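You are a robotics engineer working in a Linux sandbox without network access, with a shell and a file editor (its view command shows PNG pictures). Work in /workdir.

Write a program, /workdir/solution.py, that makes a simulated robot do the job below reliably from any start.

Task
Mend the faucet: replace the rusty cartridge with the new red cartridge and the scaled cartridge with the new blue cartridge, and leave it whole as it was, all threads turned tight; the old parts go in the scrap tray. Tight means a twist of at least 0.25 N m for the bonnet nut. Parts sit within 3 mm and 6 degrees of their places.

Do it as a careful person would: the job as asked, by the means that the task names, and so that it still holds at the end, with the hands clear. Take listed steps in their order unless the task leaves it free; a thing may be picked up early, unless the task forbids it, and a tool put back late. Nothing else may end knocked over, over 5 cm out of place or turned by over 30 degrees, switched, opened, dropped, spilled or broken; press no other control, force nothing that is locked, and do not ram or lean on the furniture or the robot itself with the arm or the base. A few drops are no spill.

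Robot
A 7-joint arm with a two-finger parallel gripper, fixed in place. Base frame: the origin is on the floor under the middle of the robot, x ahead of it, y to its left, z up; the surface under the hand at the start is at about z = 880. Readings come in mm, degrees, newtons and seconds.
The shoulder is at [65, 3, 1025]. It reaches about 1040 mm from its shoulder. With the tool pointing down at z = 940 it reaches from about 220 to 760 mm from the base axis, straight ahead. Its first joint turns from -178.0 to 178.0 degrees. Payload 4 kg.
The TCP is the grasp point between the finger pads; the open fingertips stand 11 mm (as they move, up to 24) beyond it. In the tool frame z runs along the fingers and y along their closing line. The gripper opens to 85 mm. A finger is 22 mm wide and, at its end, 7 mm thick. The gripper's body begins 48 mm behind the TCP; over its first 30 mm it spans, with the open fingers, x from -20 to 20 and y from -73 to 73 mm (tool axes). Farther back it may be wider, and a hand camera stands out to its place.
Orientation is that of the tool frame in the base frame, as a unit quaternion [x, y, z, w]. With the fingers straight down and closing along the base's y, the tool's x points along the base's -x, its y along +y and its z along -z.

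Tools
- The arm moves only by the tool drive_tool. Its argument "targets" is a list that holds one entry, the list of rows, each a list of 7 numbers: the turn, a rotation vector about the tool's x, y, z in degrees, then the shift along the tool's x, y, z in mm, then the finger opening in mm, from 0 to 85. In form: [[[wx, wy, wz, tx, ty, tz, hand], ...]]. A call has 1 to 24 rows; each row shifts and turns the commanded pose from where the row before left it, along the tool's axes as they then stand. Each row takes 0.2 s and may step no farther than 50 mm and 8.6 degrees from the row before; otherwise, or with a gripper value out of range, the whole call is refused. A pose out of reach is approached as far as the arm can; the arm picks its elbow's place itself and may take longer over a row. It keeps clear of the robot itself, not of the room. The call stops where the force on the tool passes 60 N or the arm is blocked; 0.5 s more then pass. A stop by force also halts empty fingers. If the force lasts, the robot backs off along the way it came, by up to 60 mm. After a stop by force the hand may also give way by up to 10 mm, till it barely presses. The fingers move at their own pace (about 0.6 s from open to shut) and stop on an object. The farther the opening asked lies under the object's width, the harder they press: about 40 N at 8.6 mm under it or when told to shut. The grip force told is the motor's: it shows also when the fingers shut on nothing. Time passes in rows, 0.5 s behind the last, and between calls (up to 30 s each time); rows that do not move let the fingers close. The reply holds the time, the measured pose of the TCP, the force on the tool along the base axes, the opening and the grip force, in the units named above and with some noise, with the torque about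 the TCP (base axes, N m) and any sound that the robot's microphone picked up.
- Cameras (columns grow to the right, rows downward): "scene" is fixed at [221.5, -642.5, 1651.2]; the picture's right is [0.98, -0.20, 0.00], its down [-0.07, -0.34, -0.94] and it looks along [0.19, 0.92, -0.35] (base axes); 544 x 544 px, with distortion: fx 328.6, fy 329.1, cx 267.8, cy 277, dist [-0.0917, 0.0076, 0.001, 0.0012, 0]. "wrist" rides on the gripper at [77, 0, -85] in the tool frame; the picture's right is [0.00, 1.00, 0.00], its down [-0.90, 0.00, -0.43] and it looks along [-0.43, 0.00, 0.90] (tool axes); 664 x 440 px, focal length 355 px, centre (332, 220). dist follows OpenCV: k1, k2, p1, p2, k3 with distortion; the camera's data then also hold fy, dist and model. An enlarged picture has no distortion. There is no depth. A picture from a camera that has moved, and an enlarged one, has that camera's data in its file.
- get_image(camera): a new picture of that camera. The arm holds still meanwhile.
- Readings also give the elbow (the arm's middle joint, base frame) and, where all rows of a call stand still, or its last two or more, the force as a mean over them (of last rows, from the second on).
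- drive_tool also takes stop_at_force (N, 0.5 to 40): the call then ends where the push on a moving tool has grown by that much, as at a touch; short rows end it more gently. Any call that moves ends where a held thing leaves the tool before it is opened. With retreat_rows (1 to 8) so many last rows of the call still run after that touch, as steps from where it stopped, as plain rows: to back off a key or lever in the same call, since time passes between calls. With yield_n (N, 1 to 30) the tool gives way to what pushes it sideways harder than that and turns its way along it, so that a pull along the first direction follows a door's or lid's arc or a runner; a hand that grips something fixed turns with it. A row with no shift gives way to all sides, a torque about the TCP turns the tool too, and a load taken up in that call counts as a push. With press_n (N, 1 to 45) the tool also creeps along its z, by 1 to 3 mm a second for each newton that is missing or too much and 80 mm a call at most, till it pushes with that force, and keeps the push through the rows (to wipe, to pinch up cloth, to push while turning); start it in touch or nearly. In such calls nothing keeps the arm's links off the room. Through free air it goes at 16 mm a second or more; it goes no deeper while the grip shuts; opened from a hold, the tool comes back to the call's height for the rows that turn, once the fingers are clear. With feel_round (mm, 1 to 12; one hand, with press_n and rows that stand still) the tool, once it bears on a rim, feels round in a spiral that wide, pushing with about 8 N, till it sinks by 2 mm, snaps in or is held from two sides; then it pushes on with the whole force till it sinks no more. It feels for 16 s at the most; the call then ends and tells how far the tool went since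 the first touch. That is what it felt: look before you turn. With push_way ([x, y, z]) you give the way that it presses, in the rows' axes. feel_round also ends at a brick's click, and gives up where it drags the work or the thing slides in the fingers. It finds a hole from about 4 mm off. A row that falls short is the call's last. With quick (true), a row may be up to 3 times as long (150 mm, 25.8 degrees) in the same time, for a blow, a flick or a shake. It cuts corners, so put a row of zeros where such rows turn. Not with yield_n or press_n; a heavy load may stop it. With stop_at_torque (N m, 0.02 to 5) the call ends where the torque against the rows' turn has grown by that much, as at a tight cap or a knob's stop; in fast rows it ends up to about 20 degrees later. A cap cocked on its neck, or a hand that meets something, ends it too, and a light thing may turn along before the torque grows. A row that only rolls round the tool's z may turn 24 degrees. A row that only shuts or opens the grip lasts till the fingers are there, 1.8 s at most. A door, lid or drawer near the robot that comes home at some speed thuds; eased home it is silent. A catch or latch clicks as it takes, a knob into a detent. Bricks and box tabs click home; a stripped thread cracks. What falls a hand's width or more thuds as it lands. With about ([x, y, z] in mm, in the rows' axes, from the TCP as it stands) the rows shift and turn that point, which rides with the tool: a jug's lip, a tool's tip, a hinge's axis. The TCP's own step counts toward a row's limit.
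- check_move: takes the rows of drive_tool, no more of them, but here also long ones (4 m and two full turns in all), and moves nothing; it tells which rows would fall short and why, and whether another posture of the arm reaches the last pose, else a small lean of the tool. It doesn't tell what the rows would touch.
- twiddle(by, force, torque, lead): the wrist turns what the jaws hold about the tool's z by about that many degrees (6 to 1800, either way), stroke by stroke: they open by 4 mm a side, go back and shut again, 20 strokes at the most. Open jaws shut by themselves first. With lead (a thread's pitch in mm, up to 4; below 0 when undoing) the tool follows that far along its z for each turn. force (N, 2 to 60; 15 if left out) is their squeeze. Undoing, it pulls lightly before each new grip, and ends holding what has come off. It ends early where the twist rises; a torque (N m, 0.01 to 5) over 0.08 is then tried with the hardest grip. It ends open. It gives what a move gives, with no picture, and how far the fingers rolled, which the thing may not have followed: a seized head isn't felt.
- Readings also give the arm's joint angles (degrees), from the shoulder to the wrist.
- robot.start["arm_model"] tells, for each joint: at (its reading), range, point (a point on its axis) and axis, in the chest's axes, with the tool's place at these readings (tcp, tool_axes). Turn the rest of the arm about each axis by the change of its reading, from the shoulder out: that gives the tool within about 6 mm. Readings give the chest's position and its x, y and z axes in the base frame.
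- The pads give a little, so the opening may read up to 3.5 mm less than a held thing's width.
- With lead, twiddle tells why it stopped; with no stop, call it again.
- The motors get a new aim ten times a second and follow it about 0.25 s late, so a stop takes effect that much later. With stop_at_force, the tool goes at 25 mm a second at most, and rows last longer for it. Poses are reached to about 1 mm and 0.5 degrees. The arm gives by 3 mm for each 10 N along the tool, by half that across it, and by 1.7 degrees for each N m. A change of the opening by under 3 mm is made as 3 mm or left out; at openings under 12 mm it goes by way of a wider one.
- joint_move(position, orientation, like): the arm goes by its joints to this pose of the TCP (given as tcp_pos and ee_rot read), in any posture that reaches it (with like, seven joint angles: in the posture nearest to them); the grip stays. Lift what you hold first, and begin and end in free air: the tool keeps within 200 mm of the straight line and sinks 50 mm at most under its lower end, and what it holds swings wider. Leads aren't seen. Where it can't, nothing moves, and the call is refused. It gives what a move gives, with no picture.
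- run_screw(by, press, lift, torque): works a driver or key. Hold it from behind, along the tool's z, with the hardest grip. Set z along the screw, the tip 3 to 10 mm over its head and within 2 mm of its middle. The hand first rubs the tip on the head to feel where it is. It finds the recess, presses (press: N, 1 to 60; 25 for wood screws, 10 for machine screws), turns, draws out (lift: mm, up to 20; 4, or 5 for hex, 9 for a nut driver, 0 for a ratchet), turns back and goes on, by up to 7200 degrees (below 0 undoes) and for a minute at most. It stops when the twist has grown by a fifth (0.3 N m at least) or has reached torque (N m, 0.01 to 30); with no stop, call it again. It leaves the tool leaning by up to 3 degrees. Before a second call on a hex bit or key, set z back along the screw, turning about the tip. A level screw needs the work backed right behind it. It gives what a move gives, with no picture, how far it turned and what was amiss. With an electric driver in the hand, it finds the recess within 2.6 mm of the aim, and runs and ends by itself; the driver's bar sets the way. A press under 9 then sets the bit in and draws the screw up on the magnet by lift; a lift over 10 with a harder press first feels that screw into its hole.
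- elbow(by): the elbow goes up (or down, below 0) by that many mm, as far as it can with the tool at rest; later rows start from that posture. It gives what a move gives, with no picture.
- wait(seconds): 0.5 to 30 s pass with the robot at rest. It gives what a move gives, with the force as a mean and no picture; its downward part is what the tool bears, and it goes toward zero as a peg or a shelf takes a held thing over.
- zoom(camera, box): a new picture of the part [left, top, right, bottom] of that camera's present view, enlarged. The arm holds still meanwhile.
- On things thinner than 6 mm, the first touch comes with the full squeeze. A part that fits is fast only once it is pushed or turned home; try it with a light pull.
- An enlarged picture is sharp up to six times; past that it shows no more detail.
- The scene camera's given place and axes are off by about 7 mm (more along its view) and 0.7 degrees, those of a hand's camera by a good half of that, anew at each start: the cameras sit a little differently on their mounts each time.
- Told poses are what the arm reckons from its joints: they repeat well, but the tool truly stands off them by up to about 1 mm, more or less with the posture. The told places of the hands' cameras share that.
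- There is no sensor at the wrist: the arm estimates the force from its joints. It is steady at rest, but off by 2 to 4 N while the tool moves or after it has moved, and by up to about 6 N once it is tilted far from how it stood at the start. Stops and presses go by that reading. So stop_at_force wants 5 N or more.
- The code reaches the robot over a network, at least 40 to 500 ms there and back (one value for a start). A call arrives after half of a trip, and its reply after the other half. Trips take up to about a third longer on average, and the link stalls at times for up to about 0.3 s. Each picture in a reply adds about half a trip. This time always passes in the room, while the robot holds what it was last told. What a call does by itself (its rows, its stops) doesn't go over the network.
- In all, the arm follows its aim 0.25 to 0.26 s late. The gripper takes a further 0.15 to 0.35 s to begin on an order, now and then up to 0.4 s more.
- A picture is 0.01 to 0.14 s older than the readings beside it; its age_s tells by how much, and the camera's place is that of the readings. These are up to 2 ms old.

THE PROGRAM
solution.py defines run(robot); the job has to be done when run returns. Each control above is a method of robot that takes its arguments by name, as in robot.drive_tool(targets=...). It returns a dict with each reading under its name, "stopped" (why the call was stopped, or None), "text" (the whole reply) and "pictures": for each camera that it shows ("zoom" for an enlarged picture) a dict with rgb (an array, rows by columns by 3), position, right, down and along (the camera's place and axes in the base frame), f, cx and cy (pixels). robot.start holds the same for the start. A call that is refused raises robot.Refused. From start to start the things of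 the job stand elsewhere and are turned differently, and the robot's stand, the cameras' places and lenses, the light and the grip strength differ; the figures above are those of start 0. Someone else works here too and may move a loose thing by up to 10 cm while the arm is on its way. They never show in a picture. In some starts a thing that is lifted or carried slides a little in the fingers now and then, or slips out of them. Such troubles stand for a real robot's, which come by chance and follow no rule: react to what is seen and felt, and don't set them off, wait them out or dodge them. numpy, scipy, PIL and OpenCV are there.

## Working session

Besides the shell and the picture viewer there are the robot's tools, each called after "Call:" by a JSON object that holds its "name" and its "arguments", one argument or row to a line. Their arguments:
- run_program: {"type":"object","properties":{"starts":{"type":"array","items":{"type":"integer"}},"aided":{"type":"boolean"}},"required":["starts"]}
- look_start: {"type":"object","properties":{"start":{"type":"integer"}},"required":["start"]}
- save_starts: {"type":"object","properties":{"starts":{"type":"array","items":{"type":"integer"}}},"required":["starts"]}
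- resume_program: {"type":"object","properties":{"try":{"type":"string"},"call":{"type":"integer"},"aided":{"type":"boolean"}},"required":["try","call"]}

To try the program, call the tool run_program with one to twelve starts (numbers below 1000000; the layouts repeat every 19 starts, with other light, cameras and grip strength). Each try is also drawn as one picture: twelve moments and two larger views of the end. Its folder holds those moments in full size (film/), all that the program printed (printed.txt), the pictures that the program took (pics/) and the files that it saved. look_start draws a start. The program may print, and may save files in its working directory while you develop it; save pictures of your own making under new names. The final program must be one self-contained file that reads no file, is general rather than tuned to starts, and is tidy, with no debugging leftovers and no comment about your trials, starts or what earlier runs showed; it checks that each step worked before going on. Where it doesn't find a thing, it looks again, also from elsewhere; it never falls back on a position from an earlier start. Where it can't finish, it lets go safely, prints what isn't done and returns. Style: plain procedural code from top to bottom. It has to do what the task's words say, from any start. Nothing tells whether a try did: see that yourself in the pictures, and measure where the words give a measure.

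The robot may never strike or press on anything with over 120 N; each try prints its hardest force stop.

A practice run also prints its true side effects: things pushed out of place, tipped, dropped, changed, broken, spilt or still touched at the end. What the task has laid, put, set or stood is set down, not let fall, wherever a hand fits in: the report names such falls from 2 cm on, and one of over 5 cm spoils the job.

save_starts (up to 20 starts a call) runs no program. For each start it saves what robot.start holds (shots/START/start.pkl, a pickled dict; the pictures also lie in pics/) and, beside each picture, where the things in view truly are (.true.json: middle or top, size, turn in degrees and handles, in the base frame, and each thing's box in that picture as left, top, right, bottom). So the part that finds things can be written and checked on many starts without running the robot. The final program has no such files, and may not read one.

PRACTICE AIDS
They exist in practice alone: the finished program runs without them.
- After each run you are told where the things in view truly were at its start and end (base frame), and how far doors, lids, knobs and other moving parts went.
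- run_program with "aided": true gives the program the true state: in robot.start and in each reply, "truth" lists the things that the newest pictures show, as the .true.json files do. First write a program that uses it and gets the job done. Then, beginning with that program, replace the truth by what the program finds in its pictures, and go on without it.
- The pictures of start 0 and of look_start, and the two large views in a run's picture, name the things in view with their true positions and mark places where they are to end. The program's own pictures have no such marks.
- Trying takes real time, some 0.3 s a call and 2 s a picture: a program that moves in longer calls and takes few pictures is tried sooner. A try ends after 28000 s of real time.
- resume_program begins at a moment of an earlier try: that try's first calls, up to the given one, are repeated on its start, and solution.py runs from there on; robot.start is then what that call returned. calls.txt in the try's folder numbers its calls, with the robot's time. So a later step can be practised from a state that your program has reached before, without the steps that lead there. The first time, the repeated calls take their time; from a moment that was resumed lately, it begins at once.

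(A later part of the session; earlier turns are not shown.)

```bash
cd /workdir; cat src/d_camera.py src/e_fit.py src/f_faucet.py
```

```text
# ---------------------------------------------------------------- cameras

def view_of(picture):
    """A picture with its lens and its told pose."""
    p, R = np.array(picture['position'], float), np.column_stack([picture['right'], picture['down'], picture['along']])
    return {'rgb': picture['rgb'], 'dist': picture.get('dist'), 'p': p, 'R': R, 'told': (p, R),
            'f': np.array([picture['f'], picture.get('fy', picture['f'])]),
            'c': np.array([picture['cx'], picture['cy']]) - 0.5}


def on_hand(view, p, R, mount):
    """A wrist view with the hand at this pose; the mount is a turn and a shift of the camera in its own axes."""
    axes = R @ S['eye_axes']
    return dict(view, hand=(p, R, S['width']), R=axes @ turn(mount[:3]), p=p + R @ S['eye'] + axes @ mount[3:])


def hand_in(view):
    """The hand's pose as a wrist picture tells it, which is finer than the arm's own reading."""
    R = view['told'][1] @ S['eye_axes'].T
    return view['told'][0] - S['eye_offset'] - R @ S['eye'], Rotation.from_matrix(R).as_matrix()


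def wrist_view(picture):
    view = dict(view_of(picture), reading=(S['p'], S['R']))
    S['p'], S['R'] = hand_in(view)
    return on_hand(view, S['p'], S['R'], S['mount'])


def look():
    return wrist_view(S['robot'].get_image(camera='wrist')['pictures']['wrist'])


def look_from_afar():
    return view_of(S['robot'].get_image(camera='scene')['pictures']['scene'])


def look_closely(point, half):
    """An enlarged wrist picture of all within `half` mm of a point."""
    view = on_hand(S['lens'], S['p'], S['R'], S['mount'])
    size = np.array(view['rgb'].shape[1::-1])
    depth = max((point - view['p']) @ view['R'][:, 2], 1.0)
    span = size * np.clip(2 * half * view['f'][0] / depth / size[1], 1 / 6, 1)
    corner = np.clip(project(view, point) - span / 2, 0, size - span)
    box = [int(x) for x in (*corner, *(corner + span))]
    return wrist_view(S['robot'].zoom(camera='wrist', box=box)['pictures']['zoom'])


def view_from(point, slant, distance, yaws=(), without=(), used=()):
    """Take the camera to a clear sight of the point, `slant` off the fingers' way: near one of the yaws, or far from
    the used ones. Tells the yaw."""
    options = []
    for lean in (0, 15):
        for farther in (0, 40, 80):
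            for yaw in range(0, 360, 15):
                R = hand_axes(yaw, -lean * heading(azimuth(point) + 90))
                back = R @ [np.sin(np.radians(slant)), 0, -np.cos(np.radians(slant))]
                p = point + (distance + farther) * back - R @ S['eye']
                if reachable(p, R):
                    effort = np.linalg.norm(p - S['p']) + abs(last_joint(p, R) - last_joint(S['p'], S['R']))
                    off = min((abs(wrap(yaw - wanted)) for wanted in yaws), default=0)
                    off += 120 - min([abs(wrap(yaw - other)) for other in used] + [120])
                    options.append((4 * lean + farther + 0.2 * effort + 3 * off, p, R, back))
    options.sort(key=by_first)
    blocks, others, points = obstacles(), obstacles(without), hand_points(max(S['width'], S['grip']))
    for margin in (15, 5, -100):
        for _, p, R, back in options:
            sight_line = point + np.arange(10, distance, 8)[:, None] * back
            if distances(others, sight_line).min() > margin and room(blocks, points, [(p, R)]) > 12:
                travel(p, R)
                return yaw_and_lean(R)[0]
    raise Trouble('there is no place to look from')


def project(view, points):
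    local = (np.asarray(points, float) - view['p']) @ view['R']
    xy = local[..., :2] / np.maximum(local[..., 2:], 1.0)
    if view['dist'] is not None:
        k1, k2, p1, p2, k3 = view['dist']
        x, y = np.moveaxis(np.clip(xy, -1.5, 1.5), -1, 0)
        r = x * x + y * y
        gain = 1 + r * (k1 + r * (k2 + r * k3))
        xy = np.stack([x * gain + 2 * p1 * x * y + p2 * (r + 2 * x * x),
                       y * gain + 2 * p2 * x * y + p1 * (r + 2 * y * y)], -1)
    return xy * view['f'] + view['c']


def on_plane(view, pixels, z):
    """Where the rays through these pixels meet the level z."""
    xy = (np.reshape(pixels, (-1, 2)) - view['c']) / view['f']
    if view['dist'] is not None and len(xy):
        xy = cv2.undistortPoints(xy[:, None], np.eye(3), np.asarray(view['dist'], float))[:, 0]
    rays = np.column_stack([xy, np.ones(len(xy))]) @ view['R'].T
    points = view['p'] + rays * ((z - view['p'][2]) / np.minimum(rays[:, 2:], -1e-3))
    return points.reshape(np.shape(pixels)[:-1] + (3,))


def in_picture(view, pixels, margin=2):
    size = np.array(view['rgb'].shape[1::-1])
    return np.all((pixels >= margin) & (pixels <= size - 1 - margin), axis=-1)


def sample(image, pixels):
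    flat = np.asarray(pixels, np.float32).reshape(-1, 2)
    padded = np.pad(flat, ((0, 512 - len(flat) % 512), (0, 0))).reshape(-1, 512, 2)
    values = cv2.remap(image, padded, None, cv2.INTER_LINEAR).reshape((-1,) + image.shape[2:])
    return values[:len(flat)].reshape(np.shape(pixels)[:-1] + image.shape[2:])


def level_grid(centre, half, pitch):
    """Points of a level square; rows run along y and columns along x."""
    steps = np.arange(-round(half / pitch), round(half / pitch) + 1) * pitch
    x, y = np.meshgrid(steps, steps)
    return centre + np.stack([x, y, 0 * x], -1)


def light_and_slope(view):
    """A smoothed picture on a scale of even noise, and how steeply it changes."""
    light = cv2.GaussianBlur(np.sqrt(view['rgb'].astype(np.float32) + 8), (0, 0), 1.2)
    return light, np.hypot(cv2.Sobel(light, -1, 1, 0), cv2.Sobel(light, -1, 0, 1)).max(-1) / 8


def tint(rgb, colour):
    """How strongly each pixel shows the colour, whatever its brightness."""
    r, g, b = np.moveaxis(rgb.astype(np.float32), -1, 0)
    if colour == 'red':
        excess = r - g - 1.5 * np.maximum(g - b, 0) - np.maximum(b - g, 0)
    elif colour == 'blue':
        excess = np.minimum(b - r, 2 * (b - g))
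    else:
        excess = np.minimum(g - b, 4 * (r - g) + 20)
    return 3 * excess / (r + g + b + 60)


def peaks(image, floor, count, spacing=5):
    """Columns, rows and heights of the highest local maxima."""
    rows, columns = np.nonzero((image >= cv2.dilate(image, np.ones((spacing, spacing)))) & (image > floor))
    order = np.argsort(-image[rows, columns])[:count]
    return np.column_stack([columns[order], rows[order]]), image[rows[order], columns[order]]


# ---------------------------------------------------------------- fitting outlines

def edge_field(view, blur):
    """Thin edges as doubled-angle vectors, blurred so that a clear edge reads 1 along its line."""
    if 'edges' not in view:
        light = light_and_slope(view)[0]
        dx, dy = cv2.Sobel(light, -1, 1, 0) / 8, cv2.Sobel(light, -1, 0, 1) / 8
        field = np.dstack([(dx * dx - dy * dy).mean(-1), (2 * dx * dy).mean(-1)])
        size = np.linalg.norm(field, axis=-1) + 1e-9
        half = np.arctan2(field[..., 1], field[..., 0]) / 2
        across = np.dstack([np.cos(half), np.sin(half)])
        pixels = np.dstack(np.meshgrid(np.arange(size.shape[1]), np.arange(size.shape[0])))
        crest = (size >= sample(size, pixels + across)) & (size > sample(size, pixels - across))
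        weight = crest * size / (size + 0.06 ** 2) * np.abs(across).max(-1) ** -1
        view['edges'] = {0: (field * (weight / size)[..., None]).astype(np.float32)}
    blur = round(blur * 2) / 2
    if blur not in view['edges']:
        view['edges'][blur] = cv2.GaussianBlur(view['edges'][0], (0, 0), blur) * np.float32(2.5 * blur)
    return view['edges'][blur]


def lever_edges(shape):
    """Points and tangents along the rim of the shape's lever, if it has one."""
    points, tangents = [np.zeros((0, 3))], [np.zeros((0, 3))]
    corners = shape.get('lever', ())
    for start, end in zip(corners, corners[1:]):
        points.append(np.linspace(start, end, int(np.linalg.norm(end - start) / 1.5) + 2))
        tangents.append(np.tile(unit(end - start), (len(points[-1]), 1)))
    return np.vstack(points), np.vstack(tangents)


def outline(shape, eye):
    """Points and tangents of the shape's edges that show from the eye, all in the shape's axes."""
    points, tangents = ([edges] for edges in lever_edges(shape))
    circles = list(shape['circles'])
    off_axis = max(np.hypot(eye[0], eye[1]), 1.0)
    for low, high, radius in shape['drums']:
        circles += [(low, radius), (high, radius)]
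        graze = np.degrees(np.arccos(min(radius / off_axis, 1.0)))
        heights = np.arange(low + 1, high, 2.0 * np.linalg.norm(eye) / off_axis)
        for side in (-graze, graze) if graze > 30 else ():
            points.append(radius * heading(bearing(eye) + side) + heights[:, None] * UP)
            tangents.append(np.tile(UP, (len(heights), 1)))
    for height, radius in circles:
        ring = heading(np.linspace(0, 360, int(radius * 2.5) + 12, endpoint=False))
        if shape is HANDLE and height == shape['drums'][-1][1]:         # its shoulder is rounded
            ring = ring[ring @ unit(eye * [1, 1, 0]) < 0.25 + (eye[2] > 0.97 * np.linalg.norm(eye))]
        points.append(radius * ring + height * UP)
        tangents.append(np.cross(UP, ring))
    points, tangents = np.vstack(points), np.vstack(tangents)
    sight = (eye - points) / np.linalg.norm(eye - points, axis=1, keepdims=True)
    rays = points[:, None] + np.arange(0.8, 75, 1.2)[:, None] * sight[:, None]
    out = np.hypot(rays[..., 0], rays[..., 1])
    shows = np.ones(len(points), bool)
    for low, high, radius in shape['drums']:
        shows &= ~((out < radius - 0.25) & (rays[..., 2] > low + 0.1) & (rays[..., 2] < high - 0.1)).any(1)
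    return points[shows], tangents[shows]


def in_sight(view, points):
    """Which points lie in the picture and not behind the hand's own fingers."""
    p, R, width = view['hand']
    eye, local = (view['p'] - p) @ R, (points - p) @ R
    rays = local[:, None] + np.linspace(0, 0.9, 60)[:, None] * (eye - local)[:, None]
    x, y, z = np.abs(rays[..., 0]), np.abs(rays[..., 1]) - width / 2, rays[..., 2] - fingertip(width)
    pad = (x < 12) & (y > -0.5) & (y < 15) & (z < 1)
    link = (x < 20) & (y > 2) & (y < 45) & (z < -36)
    return in_picture(view, project(view, points), 4) & ~(pad | link).any(1)


def seen_outline(view, shape, foot, axes):
    """The outline in the base frame, as far as it is in sight."""
    points, tangents = outline(shape, (view['p'] - foot) @ axes)
    points, tangents = foot + points @ axes.T, tangents @ axes.T
    shows = in_sight(view, points)
    return points[shows], tangents[shows]


def agreement(view, points, tangents, slack):
    """Share of an outline on edges of its own direction, within about `slack` mm. In a doubtful view, edges that
    all run one way count for less."""
    pixels = project(view, points)
    along = project(view, points + 0.5 * tangents) - pixels
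    x, y = along[..., 0], along[..., 1]
    wanted = np.stack([y * y - x * x, -2 * x * y], -1) / (x * x + y * y + 1e-9)[..., None]
    depth = (points.reshape(-1, 3).mean(0) - view['p']) @ view['R'][:, 2]
    field = edge_field(view, np.clip(slack * view['f'][0] / max(depth, 50), 1, 12))
    found = np.clip((sample(field, pixels) * wanted).sum(-1), -0.5, 1)
    one_way = np.linalg.norm((found[..., None] * wanted).mean(-2), axis=-1)
    return found.mean(-1) - view.get('doubt', 0) * one_way


def fit_shift(view, shape, foot, axes, reach, plane=np.eye(3)):
    """Slide the shape, in the plane of two axes, to where it roughly fits best: share, foot and axes."""
    points, tangents = seen_outline(view, shape, foot, axes)
    if len(points) < 30:
        return 0.0, foot, axes
    pitch = max(0.75, reach / 16)
    shifts = level_grid(np.zeros(3), reach, pitch).reshape(-1, 3) @ plane.T
    shares = agreement(view, points + shifts[:, None], tangents, 0.7 * pitch)
    return float(shares.max()), foot + shifts[shares.argmax()], axes


def fit_finely(views, shape, foot, axes, shifts, turns=(), slacks=(0.6, 0.3)):
    """Refine a pose along some directions and about some axes: share, foot and axes."""
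    share, count = 0.0, len(shifts)
    shifts, turns = np.reshape(shifts, (-1, 3)), np.reshape(turns, (-1, 3))
    for slack in slacks:
        outlines = [(view, *seen_outline(view, shape, foot, axes)) for view in views]
        outlines = [entry for entry in outlines if len(entry[1]) >= 30]
        if not outlines:
            return 0.0, foot, axes
        middle = outlines[0][1].mean(0)

        def misfit(x):
            Q, moved = turn(2 * x[count:] @ turns), middle + x[:count] @ shifts
            return -np.mean([agreement(view, moved + (points - middle) @ Q.T, tangents @ Q.T, slack)
                             for view, points, tangents in outlines])

        simplex = slack * np.eye(count + len(turns) + 1, count + len(turns), -1)
        best = minimize(misfit, simplex[0], method='Nelder-Mead',
                        options={'initial_simplex': simplex, 'xatol': 0.03, 'fatol': 1e-3})
        Q = turn(2 * best.x[count:] @ turns)
        share, foot, axes = -best.fun, middle + best.x[:count] @ shifts + Q @ (foot - middle), Q @ axes
    return share, foot, axes


def fit_lever(views, foot, axes):
    """The handle's axes, spun to where its lever shows."""
    points, tangents = lever_edges(HANDLE)
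    spun = np.array([axes @ turn(angle * UP) for angle in range(360)]).transpose(0, 2, 1)
    return spun[sum(agreement(view, foot + points @ spun, tangents @ spun, 0.6) for view in views).argmax()].T


def hub_of(shape):
    """The round portion of a shape."""
    return {key: shape[key] for key in ('drums', 'circles', 'top')}


def fit_nearby(view, shape, foot, axes, reach):
    """Fit a part that is within reach of where it is thought to be, on the same level: share, foot and axes."""
    level = np.eye(3)[:2]
    if shape is HANDLE and axes[2, 2] > 0.999:
        foot = fit_shift(view, hub_of(shape), foot, axes, reach)[1]
        return fit_finely([view], shape, foot, fit_lever([view], foot, axes), level, [UP])
    return fit_finely([view], shape, *fit_shift(view, shape, foot, axes, reach)[1:], level)


def fit_anyhow(views, shape, spot, levels):
    """Fit a part near the spot at any tilt, its round portion down at one of the levels: share, foot and axes."""
    shifts = np.vstack([level_grid(level * UP, 24, 2.4).reshape(-1, 3) for level in levels])
    hub, fits = hub_of(shape), []
    for tilt in shape['tilts']:
        rough = []
        for yaw in range(0, 360, 10) if tilt % 180 else [0]:
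            axes = Rotation.from_euler('yz', [tilt, yaw], degrees=True).as_matrix()
            points = part_points(hub, np.zeros(3), axes)
            foot = at_height(spot - axes[:, 2] * min(shape['top'] / 2, 25), -points[:, 2].min())
            shares = np.zeros(len(shifts))
            for view in views:
                points, tangents = seen_outline(view, hub, foot + shifts.mean(0), axes)
                if len(points) >= 30:
                    shares += agreement(view, points[::3] + (shifts - shifts.mean(0))[:, None], tangents[::3], 1.5)
            rough.append((shares.max(), foot + shifts[shares.argmax()], axes))
        fits += sorted(rough, key=lambda fit: -fit[0])[:3]
    fits = [fit_finely(views, hub, foot, axes, np.eye(3), axes.T[:2], (1.2, 0.6, 0.3))
            for _, foot, axes in sorted(fits, key=lambda fit: -fit[0])[:14]]
    if shape is HANDLE:
        poses = [(foot, axes) for _, foot, axes in sorted(fits, key=lambda fit: -fit[0])[:5]]
        poses += [(foot + shape['top'] * axes[:, 2], axes * [1, -1, -1]) for foot, axes in poses]
        fits = [fit_finely(views, shape, foot, fit_lever(views, foot, axes), np.eye(3), np.eye(3), (1.2, 0.6, 0.3))
                for foot, axes in poses]
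    return max(fits, key=by_first)


# ---------------------------------------------------------------- finding the faucet

def guess_faucet(view):
    """Places of the red and the blue cap in a far view: a valve's spacing apart, on a dark stand."""
    z = S['bench'] + CAP_HEIGHT
    spots = {}
    for colour in ('red', 'blue'):
        shade = tint(view['rgb'], colour)
        around = cv2.medianBlur(np.clip(shade * 100 + 100, 0, 255).astype(np.uint8), 21) / np.float32(100) - 1
        pixels, heights = peaks(cv2.GaussianBlur(shade, (0, 0), 1.2) - around, 0.2, 400)
        spots[colour] = [(point, min(height, 0.6)) for point, height in zip(on_plane(view, pixels, z), heights)
                         if apart(point, SHOULDER) < 800][:40]
    light = cv2.GaussianBlur(view['rgb'][..., 0].astype(np.float32), (0, 0), 0.7)
    guesses = []
    for hot, redness in spots['red']:
        for cold, blueness in spots['blue']:
            error = apart(hot, cold) - VALVE_SPACING
            if abs(error) > 25:
                continue
            line = at_height((hot + cold) / 2, S['bench']) + np.linspace(-120, 120, 25)[:, None] * unit(hot - cold)
            near = np.cross(UP, unit(hot - cold))
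            near *= np.sign(near @ (view['p'] - hot))
            wall = project(view, np.stack([line + 38 * near + height * UP for height in (15, 25, 35)]))
            bench = project(view, np.stack([line + out * near for out in (70, 85)]))
            if in_picture(view, wall).all():
                dark = 1 - np.median(sample(light, wall)) / max(np.median(sample(light, bench)), 1)
                score = np.sqrt(redness * blueness) * np.exp(-(error / 16) ** 2 / 2) * max(dark, 0) ** 2
                guesses.append((score, hot, cold))
    return [guess[1:] for guess in sorted(guesses, key=lambda guess: -guess[0]) if guess[0] > 0.08]


def find_disc(view, near, radius, colour, reach):
    """Middle of the level coloured disc of this radius that lies within reach of a point, or None."""
    pitch = 0.25 if reach < 20 else 0.5
    grid = level_grid(near, reach + 2 * radius, pitch)
    shade = cv2.GaussianBlur(sample(tint(view['rgb'], colour), project(view, grid)), (0, 0), 0.4 / pitch)
    distance = np.linalg.norm(level_grid(np.zeros(3), radius + 4, pitch), axis=-1)
    inner, outer = distance < radius - 1, (distance > radius + 1) & (distance < radius + 4)
    kernel = (inner / inner.sum() - outer / outer.sum()).astype(np.float32)
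    pixels, _ = peaks(cv2.filter2D(shade, -1, kernel), 0.15, 5, int(radius / pitch))
    for column, row in pixels:
        distance = np.linalg.norm(grid - grid[row, column], axis=-1)
        low = np.median(shade[(distance > radius + 1.5) & (distance < radius + 4)])
        high = np.median(shade[distance < radius - 1.5])
        weight = np.clip((shade - low) / max(high - low, 1e-3) * 2.5 - 0.75, 0, 1) * (distance < radius + 2.5)
        area = weight.sum() * pitch ** 2 / (np.pi * radius ** 2)
        if 0.75 < area < 1.3:
            middle = (grid * weight[..., None]).sum((0, 1)) / weight.sum()
            rim = np.array([middle + (radius + 1) * heading(angle) for angle in range(0, 360, 45)])
            if apart(middle, near) < reach and in_picture(view, project(view, rim)).all():
                return middle
    return None


def new_part(name, shape, side, foot, axes, place, colour=None):
    part = {'name': name, 'shape': shape, 'side': side, 'foot': foot, 'axes': axes, 'place': place,
            'colour': colour, 'tries': 0}
    S['parts'].append(part)
    return part


def build_faucet(hot, cold):
    """Set up the valves and their parts under these two caps."""
    S['parts'], S['valves'] = [], {}
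    for side, colour, worn, cap, other in (('hot', 'red', 'rusty', hot, cold), ('cold', 'blue', 'scaled', cold, hot)):
        valve = S['valves'][side] = {'colour': colour}
        for key, name, shape in (('seat', f'{side} valve', SEAT), ('old', f'{worn} cartridge', CARTRIDGE),
                                 ('nut', f'{side} bonnet nut', NUT), ('handle', f'{side} handle', HANDLE)):
            foot = at_height(cap, S['bench'] + shape['seated'])
            valve[key] = new_part(name, shape, side, foot, turn(bearing(cap - other) * UP), side)
        valve['new'] = new_part(f'{colour} cartridge', CARTRIDGE, side, foot, np.eye(3), 'lost', colour)


def cap_of(side):
    return at_height(S['valves'][side]['seat']['foot'], S['bench'] + CAP_HEIGHT)


def hover_over(hot, cold, yaw):
    """Go to a high place from which the wrist camera overlooks both valves."""
    p, R = cold + 0.3 * (hot - cold), hand_axes(yaw)
    swing_to(at_height(p, min(S['bench'] + 320, ceiling(p, R))), R)


def find_faucet():
    """Find both caps from afar, and make sure of them from above."""
    move(at_height(S['p'], max(S['p'][2], min(S['bench'] + 320, ceiling(S['p'], S['R'])))))
    for aside in (None, -35, 35, 0):
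        if aside is not None:
            swing_to(at_height(SHOULDER + 300 * heading(aside), S['bench'] + 400), hand_axes(aside))
        for hot, cold in (guess_faucet(look_from_afar()) + guess_faucet(look()))[:3]:
            try:
                hover_over(hot, cold, bearing(hot - cold) - 90)
            except S['robot'].Refused:
                continue
            view = look()
            hot, cold = find_disc(view, hot, CAP_RADIUS, 'red', 60), find_disc(view, cold, CAP_RADIUS, 'blue', 60)
            if hot is not None and cold is not None and abs(apart(hot, cold) - VALVE_SPACING) < 20:
                return build_faucet(hot, cold)
    raise Trouble('the faucet is not to be seen')


def sight_caps():
    """Pictures of the caps from many sides: which cap, the view, and its pixel."""
    line, near = faucet_line(), azimuth(cap_of('cold'))
    stops = [(S['p'], line + roll) for roll in (-90, 0, 90)]
    stops += [(cap_of('cold') + 105 * UP, near + roll) for roll in (120, 0, -120)]
    stops += [(cap_of('cold') + 32 * UP, near + roll) for roll in (-120, 0, 120)]
    stops += [(cap_of('hot') + 32 * UP, azimuth(cap_of('hot')) + roll) for roll in (120, 0, -120)]
    sightings = []
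    for p, yaw in stops:
        travel(p, hand_axes(yaw))
        view = look()
        for index, side in enumerate(S['valves']):
            cap = find_disc(view, cap_of(side), CAP_RADIUS, S['valves'][side]['colour'], 25)
            if cap is not None:
                sightings.append((index, view, project(view, cap)))
    return sightings


def fit_mount(sightings):
    """Work out how the wrist camera truly sits, so that all sightings meet. Tells how well they do."""
    z = S['bench'] + CAP_HEIGHT
    views = [view for _, view, _ in sightings]
    told = np.linalg.lstsq(np.vstack([np.hstack([view['reading'][1], np.eye(3, 2)]) for view in views]),
                           np.hstack([view['told'][0] - view['reading'][0] for view in views]))[0]
    S['eye'], S['eye_offset'] = told[:3], at_height(told[3:], 0)

    def misses(x):
        found = []
        for index, view, pixel in sightings:
            cap = at_height(x[6 + 2 * index:], z)
            miss = on_plane(on_hand(view, *hand_in(view), x[:6]), pixel, z) - cap
            found.extend(miss[:2] / (0.1 + np.linalg.norm(view['p'] - cap) / 800))
        return np.concatenate([found, x[:3] / 0.6, x[3:6] / 4])

    best = least_squares(misses, [*S['mount'], *cap_of('hot')[:2], *cap_of('cold')[:2]], loss='soft_l1')
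    S['mount'] = best.x[:6]
    build_faucet(best.x[6:8] @ np.eye(2, 3), best.x[8:] @ np.eye(2, 3))
    return np.quantile(np.abs(best.fun), 0.85)


def touch_cap(side):
    """Set the shut fingertips on a handle's cap. Tells whether they met it."""
    cap = cap_of(side)
    S['grip'] = 0
    travel(cap + (TIP + 14) * UP, hand_axes(azimuth(cap)))
    set_grip(0)
    return not feel_to(cap + (TIP - 12) * UP, force=6)


def measure_faucet():
    """Find the valves to a fraction of a millimetre, their height by touch."""
    for _ in range(3):
        find_faucet()
        sightings = sight_caps()
        if len(sightings) < 10 or fit_mount(sightings) > 4:
            continue
        S['touches'] = {}
        for side in S['valves']:
            if touch_cap(side):
                S['touches'][side] = S['p'][2]
            move(cap_of(side) + (TIP + 20) * UP)
        set_grip(85)
        if len(S['touches']) == 2:
            S['bench'] = np.mean(list(S['touches'].values())) - TIP - CAP_HEIGHT
            fit_mount(sightings)
            return
    raise Trouble('the valves cannot be measured')
```

```bash
cd /workdir; cat src/g_find.py
```

```text
# ---------------------------------------------------------------- finding the other things

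def known_pixels(view):
    """Where the parts whose places are known show in this view."""
    mask = np.zeros(view['rgb'].shape[:2], np.uint8)
    for part in S['parts']:
        if part['place'] not in ('hand', 'lost'):
            points = part_points(part['shape'], part['foot'], part['axes'])
            cv2.fillConvexPoly(mask, cv2.convexHull(project(view, points).astype(np.int32)), 1)
    return cv2.dilate(mask, np.ones((11, 11))) > 0


def bare_pixels(view):
    """Where the picture shows bare bench: wide, smooth stretches of one hue."""
    light, slope = light_and_slope(view)
    _, patches, stats, _ = cv2.connectedComponentsWithStats((slope > 0.28).astype(np.uint8))
    rough = ((patches > 0) & (stats[patches, cv2.CC_STAT_AREA] > 60)) | (light.max(-1) < 7.5)
    hue, unclipped = light / light.mean(-1, keepdims=True), light.max(-1) < 15.6
    usual = np.median(hue[~rough & unclipped & (light.min(-1) > 9)], 0)
    rough |= unclipped & (np.linalg.norm(hue - usual, axis=-1) > 0.045)
    _, patches, stats, _ = cv2.connectedComponentsWithStats(cv2.erode((~rough).astype(np.uint8), np.ones((5, 5))))
    return ((patches > 0) & (stats[patches, cv2.CC_STAT_AREA] > 4000)).astype(np.float32)


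def survey():
    """Take wide pictures of the bench all round the faucet, to compare later ones with."""
    S['survey'] = []
    for along, front in ((190, 85), (190, -140), (0, -140), (-180, -140), (-180, 85), (0, 85)):
        place = on_faucet(along, front)
        view_from(place, 20, 320, [azimuth(place)])
        view = look()
        S['survey'].append(dict(view, known=known_pixels(view)))


def map_clutter():
    """Note how high other things stand on the bench: up to where some surveyed picture sees bare bench past them."""
    grid = level_grid(on_faucet(0, 0), 480, 4)
    bare = [bare_pixels(view) for view in S['survey']]
    solid, heights = (distances(obstacles(), grid + 2 * UP) > 14) & ~within_tray(grid), 0
    for height in range(2, 70, 8):
        for view, mask in zip(S['survey'], bare):
            solid &= sample(mask, project(view, grid + height * UP)) < 0.5
        heights += np.float32(8) * solid
    S['clutter'] = (grid[0, 0], heights)


def overviews():
    """Each surveyed picture with a new one from the same pose."""
    S['grip'] = 85
    rise = max(S['bench'] + 200 - S['p'][2], 0)
    move(at_height(S['p'], min(S['p'][2] + rise, ceiling(S['p'], S['R']))))
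    for before in S['survey']:
        travel(*before['hand'][:2])
        yield before, look()


def in_tray(x, y, height=0.0):
    middle, yaw = S['tray']
    return at_height(middle, S['bench'] + height) + x * heading(yaw) + y * heading(yaw + 90)


def within_tray(point):
    middle, yaw = S['tray']
    return (np.abs((point - middle) @ heading(np.array([yaw, yaw + 90])).T) < TRAY_HALF).all(-1)


def fit_tray(view):
    """Where the yellow tray fits best in this view: score, middle and direction."""
    grid, shade = level_grid(on_faucet(0, 0), 460, 4), tint(view['rgb'], 'yellow')
    yellow, seen = 1.0, True
    for level in (grid + 3 * UP, grid + (TRAY_HEIGHT - 1) * UP):
        pixels = project(view, level)
        yellow = np.minimum(yellow, np.clip(8 * sample(shade, pixels) - 3.2, -1, 1))
        seen = seen & in_picture(view, pixels) & ((level - view['p']) @ view['R'][:, 2] > 0)
    patch, fits = level_grid(np.zeros(3), 120, 4), []
    for yaw in range(0, 180, 3):
        beyond = (np.abs(patch @ heading(np.array([yaw, yaw + 90])).T) - TRAY_HALF).max(-1)
        inner, outer = beyond < 0, (beyond > 0) & (beyond < 20)
        score = cv2.filter2D(yellow * seen, -1, (inner / inner.sum() - 0.5 * outer / outer.sum()).astype(np.float32))
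        fits.append((score.max(), grid.reshape(-1, 3)[score.argmax()], yaw))
    return max(fits, key=by_first)


def tray_has_moved(view):
    """Whether this view shows bench where the tray was, or the tray where it was not. The dark hand tells nothing."""
    x, y, _ = level_grid(np.zeros(3), 120, 5).reshape(-1, 3).T
    beyond = np.maximum(np.abs(x) - TRAY_HALF[0], np.abs(y) - TRAY_HALF[1])
    pixels = project(view, in_tray(x[:, None], y[:, None], TRAY_HEIGHT / 2))
    rgb = sample(view['rgb'], pixels)
    yellow, telling = tint(rgb, 'yellow') > 0.4, in_picture(view, pixels) & (rgb.max(-1) > 100)
    wrong = np.where(yellow, beyond > 16, beyond < -12)
    return np.sum(wrong & telling) > 0.4 * np.sum(yellow & telling)


def find_tray():
    """Look straight at the tray where it was last seen, and all round if it is not there."""
    seen = S['tray'] = S['tray'] or max((fit_tray(view) for view in S['survey']), key=by_first)[1:]
    for _ in range(3):
        view_from(seen[0], 22, 300)
        score, *seen = fit_tray(look())
        if score > 0.5:
            for part in parts_at('tray') if apart(seen[0], S['tray'][0]) > 8 else ():
                part['foot'] = seen[0] + turn(wrap(seen[1] - S['tray'][1], 180) * UP) @ (part['foot'] - S['tray'][0])
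            S['tray'] = seen
            return
        seen = max((fit_tray(view) for _, view in overviews()), key=by_first)[1:]
    raise Trouble('the scrap tray is not to be seen')


def middle_of(part):
    return part['foot'] + part['shape']['top'] / 2 * part['axes'][:, 2]


def parts_at(place):
    return [part for part in S['parts'] if part['place'] == place]


def beside(part):
    """The part, and all that shares its valve with it."""
    return parts_at(part['place']) if part['place'] in S['valves'] else [part]


def top_of(side):
    return max(parts_at(side), key=lambda part: (part['shape']['seated'], part['shape']['top']))


def bare_shape(part):
    """What shows of the part's shape: a valve hides a cartridge's body."""
    shape = part['shape']
    if shape is CARTRIDGE and part['place'] in S['valves']:
        return dict(shape, drums=shape['drums'][1:], circles=shape['circles'][:1])
    return shape


def sight(part, reach):
    """Look for a standing part from here, within reach of its known place: its foot and axes, or None."""
    view = look_closely(middle_of(part), reach + (55 if part['shape'] is HANDLE else 32))
    share, foot, axes = fit_nearby(view, bare_shape(part), part['foot'], part['axes'], reach)
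    return (foot, axes) if share > 0.4 else None


def shift_valve(side, shift):
    for part in parts_at(side):
        part['foot'] = part['foot'] + shift


def follow_valve(side):
    """Look at the valve's top part, from two sides if it seems shifted. Tells by how much, or None if it is not seen."""
    top, shifts, used = top_of(side), [], []
    for _ in range(3):
        used.append(view_from(middle_of(top), 20, 150, without=parts_at(side), used=used))
        found = sight(top, 10)
        if found:
            top['axes'] = found[1]
            shifts.append(found[0] - top['foot'])
            if np.linalg.norm(shifts[-1]) < 0.9:
                return 0.0
        if len(shifts) == 2:
            shift_valve(side, np.mean(shifts, 0))
            return np.linalg.norm(np.mean(shifts, 0))
    return None


def refind_faucet():
    """Find the stand again after it was shifted: the two valves' top parts at their spacing."""
    fits = {side: [] for side in S['valves']}
    for side, found in fits.items():
        top = top_of(side)
        shape = hub_of(bare_shape(top))
        for front in (-60, 60):
            view_from(middle_of(top) + front * heading(faucet_line() + 90), 15, 260, [faucet_line()], parts_at(side))
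            view = look()
            for foot in level_grid(top['foot'], 120, 40).reshape(-1, 3):
                share, foot, _ = fit_shift(view, shape, foot, np.eye(3), 22)
                found.append((share, foot - top['foot']))
    pairs = [(hot[0] * cold[0], hot[1], cold[1]) for hot in fits['hot'] for cold in fits['cold']
             if abs(apart(cap_of('hot') + hot[1], cap_of('cold') + cold[1]) - VALVE_SPACING) < 5]
    score, *shifts = max(pairs, key=by_first, default=[0])
    if score > 0.2:
        for side, shift in zip(('hot', 'cold'), shifts):
            shift_valve(side, shift)


def check_valve(side):
    """Make sure that the valve's top part is there, and follow the faucet if it has shifted."""
    shift = follow_valve(side)
    if shift is None:
        refind_faucet()
    if shift is None or shift > 3:
        shifts = {each: follow_valve(each) for each in S['valves']}
        if shifts[side] is None:
            top = top_of(side)
            if top['shape'] is not SEAT:
                top['place'] = 'lost'
            raise Trouble(f"the {top['name']} is not to be seen on the faucet")


def coloured_spots(view, colour):
    """Places where something of this colour shows at the height of a cartridge's collar, other than the caps."""
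    shade = cv2.GaussianBlur(tint(view['rgb'], colour), (0, 0), 3)
    caps = project(view, [middle_of(valve['handle']) + 14 * UP for valve in S['valves'].values()])
    pixels = [pixel for pixel in peaks(shade, 0.45, 8, 25)[0] if np.linalg.norm(caps - pixel, axis=1).min() > 15]
    points = on_plane(view, np.reshape(pixels, (-1, 2)), S['bench'] + 33)
    return [point for point in points if apart(point, on_faucet(0, 0)) < 400 and distances(obstacles(), point) > 8]


def find_cartridge(part):
    """Find a new cartridge among the spots of its colour, the nearest to the faucet first."""
    spots = [spot for view in S['survey'] for spot in coloured_spots(view, part['colour'])]
    for spot in sorted(spots, key=lambda spot: apart(spot, on_faucet(0, 0)))[:8]:
        part['foot'] = at_height(spot, S['bench'])
        view_from(middle_of(part), 20, 190)
        found = sight(part, 16)
        if found:
            part.update(foot=found[0], place='bench')
            return
    search(part)


def news(before, view, colour):
    """How much there is round each pixel that was not there before, or that has the colour."""
    light, slope = light_and_slope(view)
    pixels = np.dstack(np.meshgrid(np.arange(light.shape[1]), np.arange(light.shape[0])))
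    source = project(before, on_plane(view, pixels, S['bench'] + 20))
    old = sample(light_and_slope(before)[0], source)
    old += np.median(light - old, axis=(0, 1))
    change = np.maximum(light - cv2.dilate(old, np.ones((5, 5))), cv2.erode(old, np.ones((5, 5))) - light).max(-1)
    new = (change > 0.8) & (cv2.dilate(slope, np.ones((9, 9))) > 0.4) & in_picture(before, source) & ~before['known']
    if colour:
        new |= tint(view['rgb'], colour) > 0.45
    return cv2.GaussianBlur((new & ~known_pixels(view)).astype(np.float32), (0, 0), 14, borderType=cv2.BORDER_CONSTANT)


def changed_spots(part):
    """Places on the bench or the stand where something new shows, each with how clearly."""
    grid = level_grid(on_faucet(0, 0, 18), 450, 5)
    along, front, _ = from_faucet(grid)
    grid[(np.abs(along) < TOP_PLATE[1]) & (np.abs(front) < TOP_PLATE[2]), 2] += DECK[4] - 4
    seen = np.sort([sample(news(before, view, part['colour']), project(view, grid)) for before, view in overviews()], 0)
    score = (seen[-1] + 0.5 * seen[-2] + 0.25 * seen[-3]) * (np.linalg.norm(grid - SHOULDER, axis=-1) < 760)
    return [(height, grid[row, column]) for (column, row), height in zip(*peaks(score, 0.12, 8, 13))]


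def collar_colour(views, foot, axes):
    """Red or blue if a cartridge at this pose shows that colour, else None."""
    ring = heading(np.arange(0, 360, 15.0)) @ axes.T
    pixels = []
    for view in views:
        facing = ring[ring @ unit(view['p'] - foot) > 0]
        points = foot + np.vstack([13 * facing + 32 * axes[:, 2], 15 * facing + 29 * axes[:, 2]])
        pixels.extend(sample(view['rgb'], project(view, points)))
    return next((colour for colour in ('red', 'blue') if np.median(tint(np.array(pixels), colour)) > 0.3), None)


def resting_levels(spot):
    """The heights at which a part may rest at this spot, other than on a valve."""
    along, front, height = from_faucet(spot)
    if height > TOP_PLATE[4] + 3:
        return S['bench'] + np.linspace(DECK[3], DECK[4], 5)
    if abs(along) < BASE_PLATE[1] + 22 and abs(front) < BASE_PLATE[2] + 22:
        return S['bench'] + np.linspace(0, BASE_PLATE[4], 3)
    return [S['bench'] + TRAY_FLOOR * within_tray(spot)]


def examine(part, spot):
    """Look at a spot from three sides for a part in any pose: how well it fits, its foot and its axes."""
    shape, side = part['shape'], part['side']
    on_valve = apart(spot, S['valves'][side]['seat']['foot']) < 14
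    around = parts_at(side) if on_valve else ()
    S['grip'], views, used = 85, [], []
    for _ in range(3):
        used.append(view_from(spot, 32, 240, without=around, used=used))
        views.append(dict(look_closely(spot, 80), doubt=0.7))
    levels = S['bench'] + shape['seated'] + np.arange(0, 55 if shape is NUT else 31, 3)
    share, foot, axes = fit_anyhow(views, shape, spot, levels if on_valve else resting_levels(spot))
    taken = distances(obstacles(around), foot + shape['top'] / 2 * axes[:, 2]) < 2
    if taken or (shape is CARTRIDGE and collar_colour(views, foot, axes) != part['colour']):
        share = 0.0
    return share / shape['share'], foot, axes


def take_note(part, foot, axes):
    """Note a part's pose, and whether it stands upright on its valve, on the bench or in the tray."""
    seat, upright = S['valves'][part['side']]['seat']['foot'], turn(bearing(axes[:, 0]) * UP)
    part.update(foot=foot, axes=axes, place='astray')
    if axes[2, 2] > 0.992 and apart(foot, seat) < 2.5:
        part.update(foot=at_height(seat, foot[2]), axes=upright, place=part['side'])
    elif axes[2, 2] > 0.992 and within_tray(foot):
        part.update(foot=at_height(foot, S['bench'] + TRAY_FLOOR), axes=upright, place='tray')
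    elif axes[2, 2] > 0.992 and foot[2] < S['bench'] + 5:
        part.update(foot=at_height(foot, S['bench']), axes=upright, place='bench')


def search(part):
    """Find a part that is not standing where it was left: where it last lay, on its valve, or where the bench has changed."""
    last, fits = middle_of(part), []
    astray, part['place'] = part['place'] == 'astray', 'lost'
    if astray:
        fits.append(examine(part, last))
    if not fits or fits[0][0] < 0.8:
        on_valve = S['valves'][part['side']]['seat']['foot'] + (part['shape']['seated'] - SEAT['seated'] + 25) * UP
        spots = changed_spots(part) + [(0.6 if apart(last, on_valve) < 60 else 0.2, on_valve)]
        for _, spot in sorted(spots, key=lambda entry: apart(entry[1], last) / 1500 - entry[0]):
            fits.append(examine(part, spot))
            if fits[-1][0] > 1:
                break
    share, foot, axes = max(fits, key=by_first)
    if share < 0.7:
        raise Trouble(f"the {part['name']} is not to be seen")
    take_note(part, foot, axes)


def find_ports(part):
    """Turn the cartridge's axes to its two dark ports, seen from the side."""
    angles, yaws, seen, brass = np.arange(360.0), (), [], []
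    for _ in range(3):
        view_from(part['foot'] + 14 * UP, 42, 250, yaws, [part])
        view = look_closely(part['foot'] + 14 * UP, 25)
        rough = fit_shift(view, CARTRIDGE, part['foot'], part['axes'], 3, view['R'])
        share, foot, _ = fit_finely([view], CARTRIDGE, *rough[1:], view['R'].T[:2])
        if share < 0.45:
            raise Trouble(f"the {part['name']} has moved")
        ring = foot + 11.3 * heading(angles) + np.arange(12.5, 16)[:, None, None] * UP
        facing = (np.abs(wrap(angles - bearing(view['p'] - foot))) < 52) & in_sight(view, ring[0])
        r, g, b = sample(view['rgb'], project(view, ring[:, facing])).mean(0).T
        seen.extend(angles[facing])
        brass.extend((r - b) / (r + g + b + 30))
        unseen = np.setdiff1d(angles % 180, np.array(seen) % 180)
        if len(unseen) < 10:
            break
        gap = bearing(heading(2 * unseen).sum(0)) / 2
        yaws = (gap, gap + 180)
    spins = np.arange(0, 180, 0.5)
    inside = np.clip((22.5 - np.abs(wrap(np.array(seen) - spins[:, None], 180))) / 2, 0, 1)
    match = [-np.corrcoef(port, brass)[0, 1] if port.std() else 0 for port in inside]
    if max(match) < 0.6:
        raise Trouble(f"the ports of the {part['name']} do not show")
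    part['axes'] = turn(spins[np.argmax(match)] * UP)


def twist_of(part):
    """How far a seated cartridge's ports are from lying across the faucet, as the teeth of its stem show."""
    height, *radii = STEM_TEETH
    corners = np.resize(radii, 33)[:, None] * heading(np.linspace(0, 360, 33) + faucet_line()) + height * UP
    flanks = np.diff(corners, axis=0)
    points, tangents = np.vstack([corners[:-1] + 0.3 * flanks, corners[:-1] + 0.7 * flanks]), np.vstack([flanks, flanks])
    view_from(middle_of(part), 20, 150, without=beside(part))
    view = look_closely(part['foot'] + height * UP, 16)
    feet, spins = level_grid(part['foot'], 2.4, 0.15).reshape(-1, 1, 3), np.arange(-11, 11.5, 0.5)
    shares = [agreement(view, feet + points @ turn(-spin * UP), tangents @ turn(-spin * UP), 0.1).max() for spin in spins]
    return spins[np.argmax(shares)]


def locate(part):
    """Find exactly where a part is now."""
    if part['place'] in S['valves']:
        return check_valve(part['place'])
    if part['place'] in ('lost', 'astray'):
        search(part)
    if part['place'] in ('bench', 'tray'):
        S['grip'] = 85
        view_from(middle_of(part), 20, 190, without=[part])
        found = sight(part, 14)
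        if not found:
            part['place'] = 'lost'
            raise Trouble(f"the {part['name']} has moved")
        part['foot'], part['axes'] = found


def free_bench(near):
    """Look behind the faucet, near a place. Tells for a grid of points how far each is from any unknown thing."""
    middle, line = on_faucet(0, -135), heading(faucet_line())
    view_from(middle + 0.4 * ((near - middle) @ line) * line, 24, 340, [faucet_line() + 90])
    view, grid = look(), level_grid(middle, 300, 2)
    pixels = project(view, grid)
    shaded = sample(cv2.dilate(known_pixels(view).astype(np.float32), np.ones((41, 41))), pixels) > 0.9
    bare = (sample(bare_pixels(view), pixels) > 0.9) | (shaded & (clutter_height(grid) < 4))
    return grid[0, 0], 2 * cv2.distanceTransform(bare.astype(np.uint8), cv2.DIST_L2, 5)


def leaning_cost(blocks, points, spot, spin):
    """How hard it is for a leaning hand to get at the top of a part that lies here, pointing this way."""
    p, costs = spot + 15 * heading(spin) + 25 * UP, [5000]
    for R in (hand_axes(spin + 180) @ turn([0, 48, 0]), hand_axes(spin) @ turn([0, -36, 0])):
        costs.append(hazard(blocks, points, [(p, R), (p + 70 * UP, R)]) + 150 * max(strain(p, R) + 10, 0))
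    return min(costs)


def bench_goals(part, lying):
    """Costs, spots and spins for a part on bare bench behind the faucet, to stand there or to lie till it is stood up."""
    corner, free = free_bench(part['foot'])
    pitch = 20 if lying else 10
    spots = np.array([on_faucet(along, front) for along in range(-220, 221, pitch) for front in range(-220, -89, pitch)])
    blocks, points = obstacles([part]), hand_points(85 if part['shape'] is HANDLE else 60)
    bare, clear = sample(free, (spots - corner)[:, :2] / 2), distances(blocks, spots + 20 * UP)
    away = np.hypot(*(spots - middle_of(part)).T[:2])
    costs = 2 * away + 8 * np.maximum(55 - bare, 0) + 8 * np.maximum(65 - clear, 0) + 1000 * lying * (away < 30)
    usable = (bare > 28 + 10 * lying) & (clear > 40 + 5 * lying)
    usable &= [NEAREST + 30 < apart(spot, SHOULDER) < 620 for spot in spots]
    goals = []
    for cost, spot in zip(costs[usable], spots[usable]):
        spins = np.arange(0, 360, 15)
        if part['shape'] is HANDLE and not lying:
            tips = spot + 55 * heading(spins)
            spins = spins[np.minimum(sample(free, (tips - corner)[:, :2] / 2), distances(blocks, tips + 20 * UP)) > 18]
        goals += [(cost + (leaning_cost(blocks, points, spot, spin) if lying else 0), spot, spin) for spin in spins]
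    if not goals:
        raise Trouble(f"there is no room on the bench for the {part['name']}")
    return sorted(goals, key=by_first)


def tray_goals(part):
    """Costs, spots and spins for standing a part in the tray, clear of the walls and of what is in it."""
    spots = [in_tray(x, y, TRAY_FLOOR) for x in (-18, 0, 18) for y in (-36, 0, 36)]
    spots = [spot for spot in spots if all(apart(spot, other['foot']) > 50 for other in parts_at('tray') if other is not part)]
    return sorted([(2 * apart(spot, SHOULDER), spot, spin) for spot in spots for spin in range(0, 360, 20)], key=by_first)


def valve_goals(part, side):
    """Costs, spots and spins for a part on its valve: the lever outward, the ports across, the nut on its thread."""
    shape, line = part['shape'], faucet_line()
    foot = at_height(S['valves'][side]['seat']['foot'], S['bench'] + shape['seated'])
    if shape is HANDLE:
        return [(0, foot, line if side == 'hot' else line + 180)]
    if shape is CARTRIDGE:
        return [(0, foot, line + 90), (0, foot, line - 90)]
    return [(0, foot + THREAD_LENGTH * UP, spin) for spin in range(0, 360, 15)]
```

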